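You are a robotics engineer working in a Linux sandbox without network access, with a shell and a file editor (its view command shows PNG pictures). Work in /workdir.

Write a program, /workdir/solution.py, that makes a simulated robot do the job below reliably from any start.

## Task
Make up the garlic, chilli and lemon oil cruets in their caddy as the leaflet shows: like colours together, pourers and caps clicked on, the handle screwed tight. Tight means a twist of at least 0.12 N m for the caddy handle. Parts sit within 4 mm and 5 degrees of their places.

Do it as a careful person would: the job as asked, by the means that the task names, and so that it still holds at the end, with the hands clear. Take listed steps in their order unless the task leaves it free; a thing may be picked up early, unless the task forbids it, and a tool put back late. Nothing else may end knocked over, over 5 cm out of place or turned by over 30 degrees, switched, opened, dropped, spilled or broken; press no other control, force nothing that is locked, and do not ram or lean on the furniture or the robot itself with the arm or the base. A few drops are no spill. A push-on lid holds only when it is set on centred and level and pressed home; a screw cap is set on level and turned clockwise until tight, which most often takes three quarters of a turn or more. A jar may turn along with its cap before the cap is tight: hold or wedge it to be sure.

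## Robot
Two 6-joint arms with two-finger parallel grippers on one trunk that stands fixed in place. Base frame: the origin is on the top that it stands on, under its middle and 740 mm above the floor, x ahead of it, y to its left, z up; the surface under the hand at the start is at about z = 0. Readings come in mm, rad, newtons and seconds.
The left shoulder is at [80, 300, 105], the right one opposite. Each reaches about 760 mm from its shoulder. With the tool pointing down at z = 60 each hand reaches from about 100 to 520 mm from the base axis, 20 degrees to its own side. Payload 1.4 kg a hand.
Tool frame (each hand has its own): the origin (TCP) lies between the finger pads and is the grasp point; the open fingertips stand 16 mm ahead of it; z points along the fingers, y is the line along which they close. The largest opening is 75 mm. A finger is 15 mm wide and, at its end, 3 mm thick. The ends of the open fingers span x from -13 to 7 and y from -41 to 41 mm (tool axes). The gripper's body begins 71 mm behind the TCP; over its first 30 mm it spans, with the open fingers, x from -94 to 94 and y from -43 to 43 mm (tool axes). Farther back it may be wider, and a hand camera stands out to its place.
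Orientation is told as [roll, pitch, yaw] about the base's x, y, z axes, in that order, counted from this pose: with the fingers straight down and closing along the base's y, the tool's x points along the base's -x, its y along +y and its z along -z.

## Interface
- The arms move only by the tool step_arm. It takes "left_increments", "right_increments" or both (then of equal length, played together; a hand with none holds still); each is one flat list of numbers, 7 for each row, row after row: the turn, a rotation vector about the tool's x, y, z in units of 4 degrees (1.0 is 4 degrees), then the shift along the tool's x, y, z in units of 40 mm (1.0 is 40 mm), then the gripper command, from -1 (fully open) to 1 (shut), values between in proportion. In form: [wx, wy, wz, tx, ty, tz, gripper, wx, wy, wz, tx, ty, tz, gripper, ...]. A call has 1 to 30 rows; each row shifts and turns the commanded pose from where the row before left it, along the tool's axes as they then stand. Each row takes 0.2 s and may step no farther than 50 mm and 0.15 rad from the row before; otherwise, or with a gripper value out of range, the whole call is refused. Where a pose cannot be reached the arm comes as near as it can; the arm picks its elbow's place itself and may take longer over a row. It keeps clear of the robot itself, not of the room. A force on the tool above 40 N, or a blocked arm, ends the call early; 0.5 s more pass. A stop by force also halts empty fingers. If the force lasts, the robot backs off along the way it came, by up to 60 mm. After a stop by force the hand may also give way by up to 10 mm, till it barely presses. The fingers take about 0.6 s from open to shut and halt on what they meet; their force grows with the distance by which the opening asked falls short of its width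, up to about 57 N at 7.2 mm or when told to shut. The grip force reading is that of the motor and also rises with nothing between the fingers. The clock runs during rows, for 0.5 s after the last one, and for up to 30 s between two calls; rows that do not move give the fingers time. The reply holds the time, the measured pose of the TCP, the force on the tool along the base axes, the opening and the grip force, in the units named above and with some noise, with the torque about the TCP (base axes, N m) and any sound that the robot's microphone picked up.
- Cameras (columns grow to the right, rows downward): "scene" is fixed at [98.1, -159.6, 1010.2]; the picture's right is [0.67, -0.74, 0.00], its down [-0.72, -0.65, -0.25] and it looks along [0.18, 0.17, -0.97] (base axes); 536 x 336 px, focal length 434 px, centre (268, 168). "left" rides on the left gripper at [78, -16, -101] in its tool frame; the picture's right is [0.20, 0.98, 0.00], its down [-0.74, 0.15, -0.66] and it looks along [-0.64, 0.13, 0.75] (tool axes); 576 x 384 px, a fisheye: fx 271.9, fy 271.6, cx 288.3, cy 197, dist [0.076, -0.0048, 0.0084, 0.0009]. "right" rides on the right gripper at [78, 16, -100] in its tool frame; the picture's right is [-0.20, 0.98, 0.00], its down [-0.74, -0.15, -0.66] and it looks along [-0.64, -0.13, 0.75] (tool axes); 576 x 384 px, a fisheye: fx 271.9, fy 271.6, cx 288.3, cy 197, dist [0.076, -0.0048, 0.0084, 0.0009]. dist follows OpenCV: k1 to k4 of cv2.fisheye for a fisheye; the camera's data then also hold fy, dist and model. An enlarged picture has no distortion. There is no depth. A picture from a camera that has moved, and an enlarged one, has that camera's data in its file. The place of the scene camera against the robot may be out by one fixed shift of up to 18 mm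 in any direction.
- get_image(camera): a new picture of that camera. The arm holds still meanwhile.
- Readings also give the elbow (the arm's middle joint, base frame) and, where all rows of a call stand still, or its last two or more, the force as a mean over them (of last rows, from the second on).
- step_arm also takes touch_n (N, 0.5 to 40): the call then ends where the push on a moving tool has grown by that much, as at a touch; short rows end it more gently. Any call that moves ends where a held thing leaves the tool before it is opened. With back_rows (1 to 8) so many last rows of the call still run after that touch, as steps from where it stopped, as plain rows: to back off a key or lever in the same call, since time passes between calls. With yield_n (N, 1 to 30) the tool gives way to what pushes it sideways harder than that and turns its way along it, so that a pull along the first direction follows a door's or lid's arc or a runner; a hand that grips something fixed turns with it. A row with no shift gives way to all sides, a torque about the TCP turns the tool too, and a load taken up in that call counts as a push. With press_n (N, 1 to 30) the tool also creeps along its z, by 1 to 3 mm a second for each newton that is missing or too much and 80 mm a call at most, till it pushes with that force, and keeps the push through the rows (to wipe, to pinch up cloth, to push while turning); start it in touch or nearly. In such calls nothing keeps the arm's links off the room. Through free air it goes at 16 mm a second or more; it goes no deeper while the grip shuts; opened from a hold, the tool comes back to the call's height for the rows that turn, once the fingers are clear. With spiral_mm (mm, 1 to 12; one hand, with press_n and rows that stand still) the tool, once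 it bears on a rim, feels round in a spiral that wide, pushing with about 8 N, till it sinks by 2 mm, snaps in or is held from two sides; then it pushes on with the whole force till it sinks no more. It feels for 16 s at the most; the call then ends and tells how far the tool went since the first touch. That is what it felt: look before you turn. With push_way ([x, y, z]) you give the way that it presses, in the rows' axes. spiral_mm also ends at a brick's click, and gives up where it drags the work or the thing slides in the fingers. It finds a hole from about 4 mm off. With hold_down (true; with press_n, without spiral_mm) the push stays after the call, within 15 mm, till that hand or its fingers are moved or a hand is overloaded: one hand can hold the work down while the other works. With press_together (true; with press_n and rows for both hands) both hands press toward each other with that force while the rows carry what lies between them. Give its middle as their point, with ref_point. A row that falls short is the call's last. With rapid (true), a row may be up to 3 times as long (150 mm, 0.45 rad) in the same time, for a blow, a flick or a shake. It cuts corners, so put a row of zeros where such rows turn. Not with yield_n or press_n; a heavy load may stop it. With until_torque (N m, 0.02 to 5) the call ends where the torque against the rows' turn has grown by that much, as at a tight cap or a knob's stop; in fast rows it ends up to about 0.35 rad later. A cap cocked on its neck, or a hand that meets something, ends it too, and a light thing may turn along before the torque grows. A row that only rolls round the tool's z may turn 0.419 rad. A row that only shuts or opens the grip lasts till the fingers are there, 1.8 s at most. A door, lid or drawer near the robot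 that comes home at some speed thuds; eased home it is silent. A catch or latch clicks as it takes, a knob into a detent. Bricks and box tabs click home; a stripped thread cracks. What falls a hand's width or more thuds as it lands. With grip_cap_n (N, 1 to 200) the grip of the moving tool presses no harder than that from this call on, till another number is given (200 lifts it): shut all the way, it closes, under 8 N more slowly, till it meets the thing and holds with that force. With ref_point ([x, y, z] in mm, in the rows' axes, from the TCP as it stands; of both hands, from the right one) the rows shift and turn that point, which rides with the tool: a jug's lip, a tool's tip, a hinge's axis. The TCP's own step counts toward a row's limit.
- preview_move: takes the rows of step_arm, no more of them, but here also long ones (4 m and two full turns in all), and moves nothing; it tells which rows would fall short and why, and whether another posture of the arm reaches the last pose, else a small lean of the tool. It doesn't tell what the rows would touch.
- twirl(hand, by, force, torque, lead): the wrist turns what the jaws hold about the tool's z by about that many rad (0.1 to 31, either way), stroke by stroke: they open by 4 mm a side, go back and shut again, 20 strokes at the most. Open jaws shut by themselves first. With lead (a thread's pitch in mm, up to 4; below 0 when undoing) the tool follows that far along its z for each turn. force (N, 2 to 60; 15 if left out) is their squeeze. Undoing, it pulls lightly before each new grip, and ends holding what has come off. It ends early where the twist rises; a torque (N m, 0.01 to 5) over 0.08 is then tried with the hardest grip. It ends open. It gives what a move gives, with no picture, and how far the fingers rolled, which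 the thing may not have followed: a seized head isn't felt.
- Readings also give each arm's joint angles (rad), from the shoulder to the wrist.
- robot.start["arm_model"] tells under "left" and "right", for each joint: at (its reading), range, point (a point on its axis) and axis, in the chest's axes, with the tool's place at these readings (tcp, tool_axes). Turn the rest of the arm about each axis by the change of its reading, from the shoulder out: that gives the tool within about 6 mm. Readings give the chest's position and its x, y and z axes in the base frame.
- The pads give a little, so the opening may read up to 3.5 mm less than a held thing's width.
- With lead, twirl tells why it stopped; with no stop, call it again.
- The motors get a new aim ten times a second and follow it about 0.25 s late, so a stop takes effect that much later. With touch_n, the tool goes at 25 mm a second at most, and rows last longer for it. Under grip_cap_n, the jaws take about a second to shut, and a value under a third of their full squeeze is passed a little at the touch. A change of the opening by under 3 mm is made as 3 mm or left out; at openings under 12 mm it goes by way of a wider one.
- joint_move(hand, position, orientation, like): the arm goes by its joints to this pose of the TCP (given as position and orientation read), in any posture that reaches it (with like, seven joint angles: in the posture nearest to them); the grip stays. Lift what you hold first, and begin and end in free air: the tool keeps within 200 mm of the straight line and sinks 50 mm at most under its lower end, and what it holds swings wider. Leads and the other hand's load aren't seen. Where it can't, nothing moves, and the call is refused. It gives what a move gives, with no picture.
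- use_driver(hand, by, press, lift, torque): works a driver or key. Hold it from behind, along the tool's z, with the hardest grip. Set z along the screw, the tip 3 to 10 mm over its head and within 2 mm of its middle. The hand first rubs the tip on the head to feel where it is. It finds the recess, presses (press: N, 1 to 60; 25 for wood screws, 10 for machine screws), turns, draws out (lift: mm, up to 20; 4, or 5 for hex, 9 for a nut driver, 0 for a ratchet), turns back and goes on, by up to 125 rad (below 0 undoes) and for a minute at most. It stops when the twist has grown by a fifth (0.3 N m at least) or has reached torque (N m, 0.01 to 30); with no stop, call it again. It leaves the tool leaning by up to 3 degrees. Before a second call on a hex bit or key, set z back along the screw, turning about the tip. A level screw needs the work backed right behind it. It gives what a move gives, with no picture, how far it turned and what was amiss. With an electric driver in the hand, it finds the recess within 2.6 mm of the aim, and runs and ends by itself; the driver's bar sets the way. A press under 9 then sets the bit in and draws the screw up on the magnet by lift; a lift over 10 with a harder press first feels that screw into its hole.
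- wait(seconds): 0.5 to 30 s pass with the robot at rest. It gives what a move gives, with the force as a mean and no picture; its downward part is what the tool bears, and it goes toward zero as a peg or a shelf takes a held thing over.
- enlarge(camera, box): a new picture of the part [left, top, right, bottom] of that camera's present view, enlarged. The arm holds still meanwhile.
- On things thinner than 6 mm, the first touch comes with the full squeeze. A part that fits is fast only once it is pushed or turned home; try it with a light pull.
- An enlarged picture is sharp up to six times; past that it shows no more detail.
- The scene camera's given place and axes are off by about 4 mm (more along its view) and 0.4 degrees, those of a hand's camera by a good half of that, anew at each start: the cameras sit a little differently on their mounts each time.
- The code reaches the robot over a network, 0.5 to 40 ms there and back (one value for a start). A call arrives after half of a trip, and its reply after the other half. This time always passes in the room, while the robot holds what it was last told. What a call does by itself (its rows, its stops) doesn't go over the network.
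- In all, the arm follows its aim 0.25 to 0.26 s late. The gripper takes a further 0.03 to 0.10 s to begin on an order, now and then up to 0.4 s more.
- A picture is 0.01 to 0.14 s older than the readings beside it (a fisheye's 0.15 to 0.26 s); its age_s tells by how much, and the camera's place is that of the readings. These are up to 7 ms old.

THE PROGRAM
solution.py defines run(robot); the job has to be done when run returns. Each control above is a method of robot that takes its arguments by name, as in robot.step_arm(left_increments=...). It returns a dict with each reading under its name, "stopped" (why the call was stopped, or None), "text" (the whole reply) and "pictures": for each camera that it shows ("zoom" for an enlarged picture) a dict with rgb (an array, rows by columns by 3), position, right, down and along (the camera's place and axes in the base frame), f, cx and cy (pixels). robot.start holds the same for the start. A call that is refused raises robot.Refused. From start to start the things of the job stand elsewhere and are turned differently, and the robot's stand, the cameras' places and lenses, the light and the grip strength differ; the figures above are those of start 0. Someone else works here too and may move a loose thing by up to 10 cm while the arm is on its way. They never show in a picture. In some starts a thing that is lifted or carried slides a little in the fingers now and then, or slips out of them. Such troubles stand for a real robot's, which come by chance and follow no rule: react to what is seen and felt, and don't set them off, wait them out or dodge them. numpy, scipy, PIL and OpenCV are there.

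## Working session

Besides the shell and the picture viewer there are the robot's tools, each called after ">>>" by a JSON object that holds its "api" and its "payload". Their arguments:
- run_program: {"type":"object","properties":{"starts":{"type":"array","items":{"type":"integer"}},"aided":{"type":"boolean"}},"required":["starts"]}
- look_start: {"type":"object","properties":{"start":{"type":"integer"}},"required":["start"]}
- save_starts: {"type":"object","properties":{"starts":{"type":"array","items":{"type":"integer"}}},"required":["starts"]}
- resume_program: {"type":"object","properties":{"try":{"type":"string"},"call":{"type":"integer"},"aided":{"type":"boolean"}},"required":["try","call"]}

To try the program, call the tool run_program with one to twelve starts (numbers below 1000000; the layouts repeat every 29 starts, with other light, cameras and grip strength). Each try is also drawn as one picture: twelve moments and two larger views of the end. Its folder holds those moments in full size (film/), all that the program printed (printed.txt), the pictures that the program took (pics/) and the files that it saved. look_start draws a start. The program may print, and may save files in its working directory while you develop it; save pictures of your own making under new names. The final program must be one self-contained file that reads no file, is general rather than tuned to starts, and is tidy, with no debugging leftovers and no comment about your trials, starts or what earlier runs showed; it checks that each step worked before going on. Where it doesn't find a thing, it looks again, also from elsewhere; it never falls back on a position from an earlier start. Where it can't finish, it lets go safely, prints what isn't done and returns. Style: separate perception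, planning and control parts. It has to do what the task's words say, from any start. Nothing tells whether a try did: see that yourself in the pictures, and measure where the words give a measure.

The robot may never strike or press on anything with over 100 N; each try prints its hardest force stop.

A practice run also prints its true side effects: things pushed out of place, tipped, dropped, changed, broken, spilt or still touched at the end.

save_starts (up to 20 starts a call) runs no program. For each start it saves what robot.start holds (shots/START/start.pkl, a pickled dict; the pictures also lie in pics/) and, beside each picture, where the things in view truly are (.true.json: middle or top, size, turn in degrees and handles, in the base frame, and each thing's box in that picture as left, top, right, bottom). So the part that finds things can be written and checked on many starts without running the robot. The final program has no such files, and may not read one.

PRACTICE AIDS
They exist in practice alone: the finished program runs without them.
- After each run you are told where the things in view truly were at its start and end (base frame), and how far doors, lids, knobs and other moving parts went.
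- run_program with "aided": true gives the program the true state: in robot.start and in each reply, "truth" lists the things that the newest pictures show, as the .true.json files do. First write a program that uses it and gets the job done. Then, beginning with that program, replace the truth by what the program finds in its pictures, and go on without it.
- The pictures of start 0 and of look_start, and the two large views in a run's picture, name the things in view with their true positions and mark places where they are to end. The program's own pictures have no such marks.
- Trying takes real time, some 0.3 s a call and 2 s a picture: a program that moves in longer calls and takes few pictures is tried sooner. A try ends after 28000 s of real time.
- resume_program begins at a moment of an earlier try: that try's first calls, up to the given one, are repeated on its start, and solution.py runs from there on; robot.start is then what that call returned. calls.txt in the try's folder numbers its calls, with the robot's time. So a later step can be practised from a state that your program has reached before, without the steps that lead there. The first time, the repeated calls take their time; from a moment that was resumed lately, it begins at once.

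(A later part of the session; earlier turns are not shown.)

View /workdir/runs/030_start212/film.png

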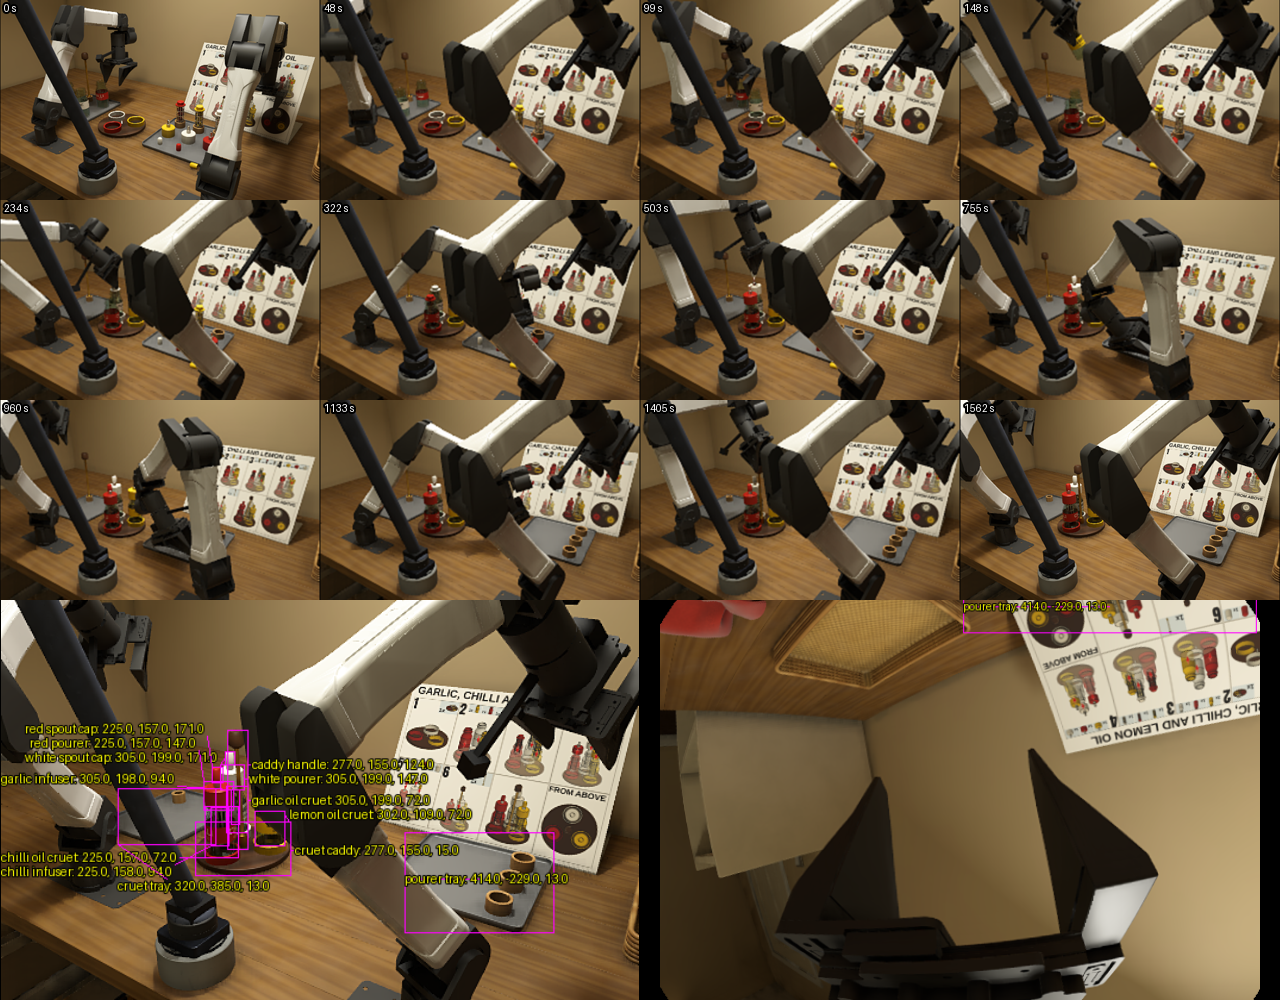

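```bash
cd /workdir && wc -l src/*.py && cat cfg.json && ls && cat src/g_job.py
```

```text
   393 src/a_model.py
   384 src/b_see.py
   327 src/c_belief.py
   373 src/d_eyes.py
   620 src/e_plan.py
   186 src/f_control.py
   575 src/g_job.py
   120 src/z_debug.py
  2978 total
{}
__pycache__
_all.py
build.py
cal0.pkl
cal0.py
cal1.pkl
cal1.py
cal2.py
cfg.json
colstat.py
dev.py
e1.py
e10.py
e11.py
e12.py
e13.py
e2.py
e3.py
e4.py
e5.py
e6.py
e7.py
e8.py
e9.py
ed.py
exp_drop.py
fingercal.py
kin.py
lg.sh
m.png
mont.py
pics
rect.py
rig.py
runs
shots
showlog.py
solution.py
src
src_bak3
src_bak4
src_bak5
src_bak6
src_bak7
start0
summ.sh
t1.py
t10.py
t11.py
t12.py
t13.py
t14.py
t15.py
t16.py
t17.py
t18.py
t19.py
t2.py
t20.py
t21.py
t22.py
t23.py
t24.py
t25.py
t26.py
t27.py
t28.py
t29.py
t3.py
t30.py
t31.py
t32.py
t33.py
t34.py
t35.py
t36.py
t37.py
t38.py
t4.py
t5.py
t6.py
t7.py
t8.py
t9.py
traycal.py
truth.py
unroll.py
view
vis0.py


# ======================================================================
# The job
# ======================================================================

class Unfinished(Exception):
    """The job cannot go on."""


def around(where, radius, heights):
    """Points that frame an upright stretch of a thing with this pose."""
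    ring = [radius * level(k * math.pi / 4) for k in range(8)]
    return apply(where, [point + UP * z for point in ring for z in heights])


def around_part(part):
    return around(part.pose, width_of(part.kind) / 2 + 6, (0, height_of(part.kind)))


class Job:
    ORDER = ("cruet", "infuser", "pourer", "cap", "handle")
    NEIGHBOURS = {"caddy": (), "cruet": ("cruet", "handle"), "handle": ("cruet",),
                  "infuser": ("infuser", "pourer"), "pourer": ("infuser", "pourer"),
                  "cap": ("cap", "pourer")}
    TRIES = 24

    def __init__(self, robot):
        self.robot, self.belief = robot, Belief(robot.start)
        self.planner = Planner(self.belief)
        self.arms = {side: Arm(robot, self.belief, side) for side in SIDES}
        self.parked = set()
        self.sightings = {part: 0 for part in self.belief.parts.values()}
        self.finger_looks = {side: 0 for side in SIDES}
        self.rests = None
        self.misfits = 0
        self.screwed = 0.0

    def parts_of(self, *kinds):
        return [part for kind in kinds for part in self.belief.parts.values() if part.kind == kind]

    # ---- getting about

    def room(self, side, without=()):
        room = Room(self.belief, side, without)
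        tops = [part.top for part in self.parts_of("caddy", *self.ORDER) if not part.located]
        if tops:
            room.cover_unknown(max(tops) + 4)
        return room

    def travel(self, arm, joints, opening=None):
        """Takes the arm to a posture along a free path."""
        route = self.room(arm.side).path(joints, max(opening or 0, arm.tool.opening))
        if route is None:
            raise Setback(f"the {arm.side} arm has no free path")
        self.parked.discard(arm.side)
        arm.follow(route, opening)

    def travel_to(self, arm, tool, opening=None):
        joints, _ = self.room(arm.side).joints(tool)
        if joints is None:
            raise Setback("a pose is out of reach")
        self.travel(arm, joints, opening)

    def park(self, arm):
        if arm.side not in self.parked:
            self.travel(arm, parking_joints(arm.tool.kinematics))
            self.parked.add(arm.side)

    def use(self, side):
        """The arm of this side, once the other one is out of the way."""
        self.park(self.arms[other_side(side)])
        return self.arms[side]

    def rise(self, arm):
        """Lifts a hand straight up from where it starts, tilting it as far as the wrist needs."""
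        room, start, route = self.room(arm.side), arm.tool.pose, []
        outward = level(heading_of(start[:3, 3] - room.kinematics.base))
        for height in (170, 215, 275):
            higher = shifted(start, UP * (height - start[2, 3]))
            for tilt in np.arange(0, 61, 3) * DEG:
                joints, margin = room.joints(
                    turned(higher, np.cross(outward, UP) * tilt, higher[:3, 3]))
                if margin > 4 * DEG:
                    route.append(joints)
                    break
        arm.follow(route)

    # ---- looking

    def take_in(self, view, parts=None):
        """Follows the parts (or all, the vivid ones first) in a view; gives the verdict on each."""
        if parts is None:
            parts = self.parts_of("caddy", "pourer", "infuser", "cruet", "cap", "handle", "tray")
            parts.sort(key=lambda part: part.colour <= WHITE and part.kind != "caddy")
        verdicts = {}
        for part in parts:
            verdicts[part] = view.follow(part) if part.located else HIDDEN
            self.sightings[part] += verdicts[part] == SEEN
        return verdicts

    def likely_place(self, part):
        if part.known:
            return part.middle * [1, 1, 0]
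        near = [other.middle for other in self.parts_of(*self.NEIGHBOURS[part.kind]) if other.found]
        return np.mean(near, axis=0) * [1, 1, 0] if near else None

    def chances(self, part, points):
        """How likely a part that is not found is to be at each point."""
        place = self.likely_place(part)
        if place is None:
            return np.exp(-0.5 * (((points - [300, 50, 20]) / [90, 300, 1]) ** 2).sum(axis=1))
        return np.exp(-0.5 * (np.linalg.norm(points - place, axis=1) / 90) ** 2) + 0.01

    def search(self, parts):
        """Looks from more and more places till each part has been seen twice."""
        x, y = np.meshgrid(*(np.arange(a, b, 40) for a, b in WORK_AREA.T))
        points = np.column_stack([x.ravel(), y.ravel(), np.full(x.size, 20.0)])
        unseen = {part: np.ones(len(points)) for part in parts}
        for looks in range(20):
            wanted = [part for part in parts if not part.found or self.sightings[part] < 2]
            if not wanted:
                return
            goals, weights = [points], [np.zeros(len(points))]
            for part in wanted:
                if part.found:
                    goals.append(apply(part.pose, [0 * UP, UP * height_of(part.kind)]))
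                    weights.append([0.5, 0.5])
                else:
                    chances = self.chances(part, points) * unseen[part]
                    weights[0] += chances / chances.sum()
            view = self.look_out(np.vstack(goals), np.concatenate(weights))
            self.take_stock(view, wanted, looks)
            worth = self.planner.sight_worth(view.tool, view.tool.pose, points, 400)
            for part in parts:
                unseen[part] *= 1 - 0.85 * worth
        lost = [part.name for part in parts if not part.found]
        if lost:
            raise Unfinished("not found: " + ", ".join(lost))

    def look_out(self, points, weights=None, sides=SIDES, like=None):
        """A view, by an empty hand, from where most of the weighted points are in sight."""
        weights = np.ones(len(points)) if weights is None else weights
        rooms = [self.room(side) for side in sides
                 if self.belief.held_by(self.belief.tools[side]) is None]
        for room, joints in itertools.islice(self.planner.view(rooms, points, weights, like), 12):
            try:
                arm = self.use(room.tool.side)
                self.travel(arm, joints, MAX_OPENING)
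            except Setback:
                continue
            view = arm.look()
            if self.finger_looks[arm.side] < 3:
                self.finger_looks[arm.side] += view.follow_fingers()
            return view
        raise Unfinished("there is no place to look from")

    def get_bearings(self, arm, tool, part):
        """Looks about from postures like that of a tool pose, till the arm is sure enough in it."""
        joints = arm.tool.kinematics.solve(tool)
        marks = np.array([other.middle for other in self.belief.found_parts()
                          if other.colour > WHITE or other.kind == "caddy"])
        weights = 1 / (100 + np.linalg.norm(marks - part.middle, axis=1)) ** 2
        for _ in range(4):
            if self.belief.doubt_of_reach(arm.tool, joints, part) > 3:
                self.take_in(self.look_out(marks, weights, [arm.side], joints))

    def take_stock(self, view, wanted, looks):
        """Follows all that has been found, and looks for those of the wanted that have not."""
        for part, verdict in self.take_in(view).items():
            if part in wanted and part.found and (
                    verdict == MISSING
                    or verdict == SEEN and view.colour_shown(part) not in (PLAIN, part.colour)):
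                part.found = False
            part.known |= part.found and self.sightings[part] >= 2
        for part in sorted(wanted, key=lambda part: part.colour == WHITE):
            if not part.found and self.find(view, part, looks):
                self.sightings[part] = 1

    def find(self, view, part, looks):
        """With each look the search goes wider, and asks less of a cap, which is soon imagined."""
        place, radius = self.likely_place(part), 200 + 15 * looks
        if place is None:
            if part.colour <= WHITE and part.kind != "caddy":
                return False
            place, radius = np.zeros(3), 900
        return view.find(part, place, radius, 0.73 - 0.015 * looks if part.kind == "cap" else 0)

    def lose(self, part, why):
        """Notes that a part is no longer where it was believed to be."""
        if part.parent is not None:
            self.belief.attach(part, None)
        part.found, part.seated, part.disturbed = False, False, True
        self.sightings[part] = 0
        raise Setback(f"the {part.name} {why}")

    def survey(self):
        for arm in self.arms.values():
            picture = Picture(self.robot.start["pictures"][arm.side], arm.wood)
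            self.finger_looks[arm.side] += View(self.belief, arm.tool, picture).follow_fingers()
        for arm in self.arms.values():
            self.rise(arm)
        self.search(self.parts_of("caddy", "pourer", "infuser", "cruet", "cap", "handle"))
        self.belief.place_trays()

    # ---- picking up

    def reach_for(self, part):
        """Brings the open fingers of the best hand round a part, looking on the way."""
        if part.parent is None and not (part.upright and part.kind in ("infuser", "handle")):
            self.belief.rest_on_floor(part)
        plan = self.planner.next_pick(part)
        if plan is None:
            for tool in self.belief.tools.values():
                tool.barred.clear()
            self.lose(part, "cannot be taken where it seems to be")
        arm, self.rests, part.grip = self.use(plan.side), plan.rests, plan.width
        if plan.rests is None:
            self.get_bearings(arm, plan.end, self.belief.caddy)
        self.get_bearings(arm, part.pose @ plan.grasp, part)
        self.travel_to(arm, shifted(part.pose @ plan.grasp, UP * plan.rise), plan.opening)
        self.take_in(arm.look())
        above = arm.tool.pose
        try:
            for rise in (20, 0):
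                self.look_at_pick(arm, part, plan)
                goal = shifted(part.pose @ plan.grasp, UP * rise)
                arm.settle(shifted(goal, UP * (arm.tool.pose[2, 3] - goal[2, 3])), within=2.0)
                arm.slide(goal, **({} if rise else {"touch_n": 12}))
                arm.settle(goal, within=2.0 if rise else 0.6)
            self.look_at_pick(arm, part, plan)
            arm.settle(part.pose @ plan.grasp, within=0.6)
        except Setback as setback:
            if isinstance(setback, Blocked):
                arm.tool.barred.append(arm.tool.joints)
            self.belief.doubt_arm(arm.tool)
            arm.lift(above[2, 3] - arm.tool.pose[2, 3])
            raise
        return arm

    def look_at_pick(self, arm, part, plan):
        focus = around_part(part)
        if part.kind == "handle":
            focus = around(part.pose, 20, (120, height_of(part.kind)))
        view = arm.look(focus)
        verdict = self.take_in(view, [part, self.belief.tray])[part]
        if part.parent is None and (part.disturbed or not part.upright) and view.reconsider(part):
            raise Setback(f"the {part.name} lies otherwise than it seemed")
        if verdict != SEEN:
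            self.lose(part, "is not where it was")
        if not self.planner.still_fits(part, plan):
            raise Setback(f"the {part.name} needs another grasp")

    def close_on(self, arm, part):
        opening = arm.set_opening(part.grip - 9)
        if not -4.5 < opening - part.grip < 1.5:
            arm.set_opening(max(opening, part.grip) + 12)
            arm.lift(40)
            raise Setback(f"the fingers did not close on the {part.name}")

    def pick(self, part):
        arm = self.reach_for(part)
        self.close_on(arm, part)
        self.belief.grasp(part, arm.tool)
        self.misfits, part.fast = 0, False
        arm.lift(30)
        self.check_hold(part)

    def check_hold(self, part):
        if part.held and part.parent.opening < part.grip - 6:
            self.lose(part, "slipped out of the fingers")

    # ---- putting down

    def carry(self, part):
        """Takes a held part to its seat, or to the rest that its pick was planned for."""
        arm, handling = self.use(part.parent.side), HANDLING[part.kind]
        if self.rests is None and self.is_over_seat(part):
            arm.slide(self.goal_over_seat(part, handling.clear + HOVER))
        else:
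            placing = self.placing(arm, part)
            self.travel_to(arm, placing.way[-1])
            self.check_hold(part)
            self.take_in(arm.look())
            if self.rests is not None:
                return self.set_down(arm, part, placing.way[0] @ part.local)
        return self.mount_handle(arm, part) if part.kind == "handle" else self.insert(arm, part)

    def placing(self, arm, part):
        """The way to where the part is to go, or failing that to any free spot."""
        room, grasp = self.room(arm.side), inverse(part.local)
        placing = self.planner.placing(room, part, grasp, part.grip, self.rests)
        if placing is None:
            self.rests = self.planner.any_rests(part)
            placing = self.planner.placing(room, part, grasp, part.grip, self.rests)
        if placing is None:
            raise Unfinished(f"there is no way to put the {part.name} down")
        return placing

    def set_down(self, arm, part, rest):
        arm.slide(shifted(rest @ inverse(part.local), UP * 6))
        arm.slide(rest @ inverse(part.local), step=8)
        arm.press(part.middle, 3)
        arm.set_opening(part.grip + 14)
        self.belief.let_go(part)
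        arm.lift(45)
        if self.take_in(arm.look(around_part(part)), [part])[part] != SEEN:
            self.lose(part, "did not stay where it was put")

    # ---- putting in place

    def goal_over_seat(self, part, rise):
        """The tool's pose that holds the part upright, so high above its seat."""
        seat = self.belief.seat_pose(part) @ pose(UP * rise)
        return spun_like(part.pose, seat) @ inverse(part.local)

    def off_seat(self, part):
        """Where the part's foot is, from its seat."""
        return apply(inverse(self.belief.seat_pose(part)), part.pose[:3, 3])

    def is_over_seat(self, part):
        return part.upright and norm(self.off_seat(part)[:2]) < 15

    def sits_right(self, part):
        """Whether a part is in its place; one that has to be made fast must be that."""
        off, lean = norm(self.off_seat(part)), lean_of(part.pose)
        if part.kind in ("cruet", "infuser"):
            return off < 4 and lean < 5 * DEG
        return part.fast and off < 12 and part.upright

    def supports_of(self, part):
        """What the part will rest on, from the caddy up."""
        support = self.belief.seat_of(part)[0]
        return [support] if support.kind == "caddy" else [*self.supports_of(support), support]

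    def look_at_fit(self, part, eye):
        """Sees, with the camera of the arm eye, where the held part and its seat are."""
        handling, supports = HANDLING[part.kind], self.supports_of(part)
        radius = width_of(part.kind) / 2 + 6
        focus = np.vstack([around(self.belief.seat_pose(part), max(radius, 28), handling.sight),
                           around(part.pose, radius, (0, min(100, height_of(part.kind))))])
        verdicts = self.take_in(eye.look(focus), [*supports, part])
        of_supports = [verdicts[support] for support in supports]
        if MISSING in of_supports and SEEN not in of_supports:
            self.lose(self.belief.caddy, "is not where it was")

    def watch(self, part, target, taken):
        """Turns the free hand's camera on a held part, from a new side; None if it cannot."""
        arm = self.arms[other_side(part.parent.side)]
        room, sight = self.room(arm.side), self.room(arm.side, [part, self.belief.caddy])
        for joints in itertools.islice(self.planner.close_view(room, sight, target, taken), 6):
            try:
                self.travel(arm, joints, MAX_OPENING)
            except Setback:
                continue
            taken.append(unit(arm.tool.camera.pose[:3, 3] - target))
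            self.take_in(arm.look())
            return arm
        return None

    def approach(self, arm, part):
        """Comes down to just above where the fit gets close, looking on the way.

        The free hand looks too where the holding hand sees too little, or after a misfit.
        """
        handling, taken = HANDLING[part.kind], []
        mouth = apply(self.belief.seat_pose(part), UP * handling.entry)
        for height, doubt in ((handling.clear + 7, 1.0), (handling.entry + 4, 0.65)):
            arm.settle(self.goal_over_seat(part, height), part.pose[:3, 3], 1.0)
            self.check_hold(part)
            self.belief.loosen(part, (0.15, 0.02, 0.15), (0.05, 0.3, 0.05), arm.tool.pose)
            for eye in (arm, self.arms[other_side(arm.side)])[:1 + bool(taken)]:
                self.look_at_fit(part, eye)
            while len(taken) < 3 and (self.belief.doubt_of_fit(part) > doubt
                                      or len(taken) < self.misfits):
                eye = self.watch(part, mouth, taken)
                if eye is None:
                    break
                self.look_at_fit(part, eye)
        self.use(arm.side)
        arm.settle(self.goal_over_seat(part, handling.entry + 2), part.pose[:3, 3], 0.5)

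    def lower(self, arm, part, to):
        """Lowers a part in small steps, keeping it centred, till it is there or rests."""
        entry, aim = HANDLING[part.kind].entry, self.off_seat(part)[2]
        while aim > to:
            aim = max(to, aim - (3.5 if aim > entry - 9 else 14))
            arm.slide(self.goal_over_seat(part, aim), step=8)
            before = self.off_seat(part)[2]
            if before > aim + 2.5:
                arm.press(part.middle, 6)
                aim = self.off_seat(part)[2]
                if aim > before - 1.5:
                    break
        if self.off_seat(part)[2] > 0.65 * entry:
            self.misfit(arm, part, "did not go in")

    def misfit(self, arm, part, why):
        """Notes that the part and its seat were not where they were believed to be."""
        self.misfits += 1
        self.belief.doubt_arm(arm.tool)
        self.belief.loosen(part, (1, 0.1, 1), (0.2, 2, 0.2), arm.tool.pose)
        raise Setback(f"the {part.name} {why}")

    def insert(self, arm, part):
        push, clicks = HANDLING[part.kind].push, arm.clicks
        self.approach(arm, part)
        self.lower(arm, part, 0.5 if push else -2)
        if push and arm.clicks == clicks:
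            arm.press(part.middle, push)
        if push and arm.clicks == clicks:
            self.misfit(arm, part, "did not click")
        part.fast = push > 0
        self.belief.let_drift(arm.tool, 0.5)
        self.belief.loosen(self.belief.caddy, (0.3, 0.3, 0), (0, 0, 0.3))
        self.release(arm, part)
        self.confirm(arm, part)

    def release(self, arm, part, height=0.0):
        """Lets go of a part that is so high above its seat, and takes the hand away."""
        support, local = self.belief.seat_of(part)
        arm.set_opening(part.grip + 12)
        local = spun_like(inverse(support.pose) @ part.pose, shifted(local, UP * height))
        self.belief.put(part, support, local)
        loose = 0.8 if part.kind in ("cruet", "infuser") else 0.2
        self.belief.loosen(part, (loose, loose, 2 * loose), (loose, loose, 0))
        arm.lift(25)

    def confirm(self, arm, part):
        """Checks by eye that a part sits in its place, from other sides too if need be."""
        handling, parts = HANDLING[part.kind], [*self.supports_of(part), part]
        focus = around(part.pose, 35, (min(handling.sight), height_of(part.kind)))
        verdict = self.take_in(arm.look(focus), parts)[part]
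        for _ in range(3):
            if verdict != SEEN:
                verdict = self.take_in(self.look_out(focus), parts)[part]
        if verdict != SEEN:
            self.lose(part, "is not seen in its place")
        if not self.sits_right(part):
            raise Setback(f"the {part.name} does not sit right")
        part.seated = True

    # ---- the handle

    def mount_handle(self, arm, part):
        """Brings the handle in between the cruets and starts it on the stud's thread."""
        if not self.is_over_seat(part):
            self.watch(part, apply(part.pose, UP * 10), [])
            self.use(arm.side)
            arm.slide(self.goal_over_seat(part, HANDLING[part.kind].clear + HOVER), step=15)
        stud = apply(self.belief.caddy.pose, UP * STUD_TOP)
        back, forth = self.planner.stroke(self.room(arm.side), self.goal_over_seat(part, 10), stud)
        arm.swing(stud, back)
        self.approach(arm, part)
        self.lower(arm, part, 1)
        arm.swing(part.middle, -back - forth, push=4)
        height = arm.tool.pose[2, 3]
        arm.lift(7)
        if arm.tool.pose[2, 3] > height + 3:
            self.misfit(arm, part, "has not caught its thread")
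        arm.lift(-7)
        self.screwed, part.fast = back + forth, True
        self.release(arm, part, THREAD_LENGTH)

    def tighten(self, part):
        """Screws the handle down, stroke by stroke, till it holds back hard."""
        arm, knob = self.reach_for(part), apply(part.pose, head_of(part.kind))
        back, forth = self.planner.stroke(self.room(arm.side, [part]), arm.tool.pose, knob)
        start, begun = turned(arm.tool.pose, UP * back, knob), self.screwed
        turns_in_thread, free = THREAD_LENGTH / THREAD_PITCH, [0.0]

        def behind():
            return wrap(heading_of(start[:3, 1]) - heading_of(arm.tool.pose[:3, 1]))

        while self.screwed < 2 * math.pi * (turns_in_thread + 1):
            arm.swing(knob, behind())
            sunk = THREAD_PITCH * (self.screwed - begun) / (2 * math.pi)
            arm.settle(shifted(start, -UP * sunk), within=0.8)
            self.close_on(arm, part)
            stopped = arm.swing(knob, -back - forth, until_torque=TIGHT_TWIST)
            self.screwed += behind()
            twist, tight = arm.twist(), np.median(free) + TIGHT_TWIST
            if (stopped or twist > tight - TIGHT_TWIST / 2) and self.nip_up(arm, knob, tight):
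                self.belief.loosen(self.belief.caddy, (2, 2, 0), (0, 0, 3))
                self.release(arm, part)
                if self.screwed < 2 * math.pi * (turns_in_thread - 1):
                    raise Unfinished("the handle jams before it is down")
                return
            free.append(twist)
            arm.set_opening(part.grip + 12)
        raise Unfinished("the handle does not get tight")

    @staticmethod
    def nip_up(arm, knob, tight):
        """Turns on by a few degrees; tells whether the twist has risen beyond tight."""
        for _ in range(4):
            arm.swing(knob, -2 * DEG)
            if arm.twist(4) > tight:
                return True
        return False

    # ---- the whole job

    def advance(self, part):
        """Takes the next step with a part, whatever state it is in."""
        self.check_hold(part)
        self.search([each for each in (*self.supports_of(part), part) if not each.found])
        if part.held:
            self.carry(part)
        elif not self.sits_right(part):
            self.pick(part)
        else:
            self.belief.attach(part, self.belief.seat_of(part)[0])
            if part.kind == "handle":
                self.tighten(part)
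            part.seated = True

    def make_up(self, part):
        for _ in range(self.TRIES):
            if part.seated:
                return
            try:
                self.advance(part)
            except Setback as setback:
                print("Trying again:", setback)
        if not part.seated:
            raise Unfinished(f"the {part.name} will not go to its place")

    def inspect(self):
        """Looks the caddy over from several sides; tells whether nothing has left its place."""
        unseen, misses = self.parts_of("cruet", "pourer", "cap", "handle"), Counter()
        for _ in range(4):
            if unseen:
                verdicts = self.take_in(self.look_out(np.array([part.middle for part in unseen])))
                unseen = [part for part in unseen if verdicts[part] != SEEN]
                misses.update(part for part in unseen if verdicts[part] == MISSING)
        gone = [part for part in unseen if misses[part] >= 3]
        for part in gone:
            with suppress(Setback):
                self.lose(part, "has left its place")
        return not gone

    def run(self):
        self.survey()
        for _ in range(3):
            for part in self.parts_of(*self.ORDER):
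                self.make_up(part)
            if self.inspect():
                return
        raise Unfinished("parts do not stay in their places")

    def clear_hands(self):
        """Puts down whatever is still held, and takes both arms out of the way."""
        for arm in self.arms.values():
            part = self.belief.held_by(arm.tool)
            for _ in range(4):
                if part is not None and part.held:
                    with suppress(Setback, Unfinished):
                        self.rests = self.planner.any_rests(part)
                        self.carry(part)
            if part is not None and part.held:
                self.belief.attach(part, None)
            with suppress(Setback):
                arm.set_opening(max(arm.asked, arm.tool.opening + 12))
                self.park(arm)


def run(robot):
    job = Job(robot)
    try:
        job.run()
    except (Unfinished, Setback) as why:
        left = [part.name for part in job.parts_of(*job.ORDER) if not part.seated]
        print(f"Stopped, since {why}. Not done:", ", ".join(left))
    job.clear_hands()
```

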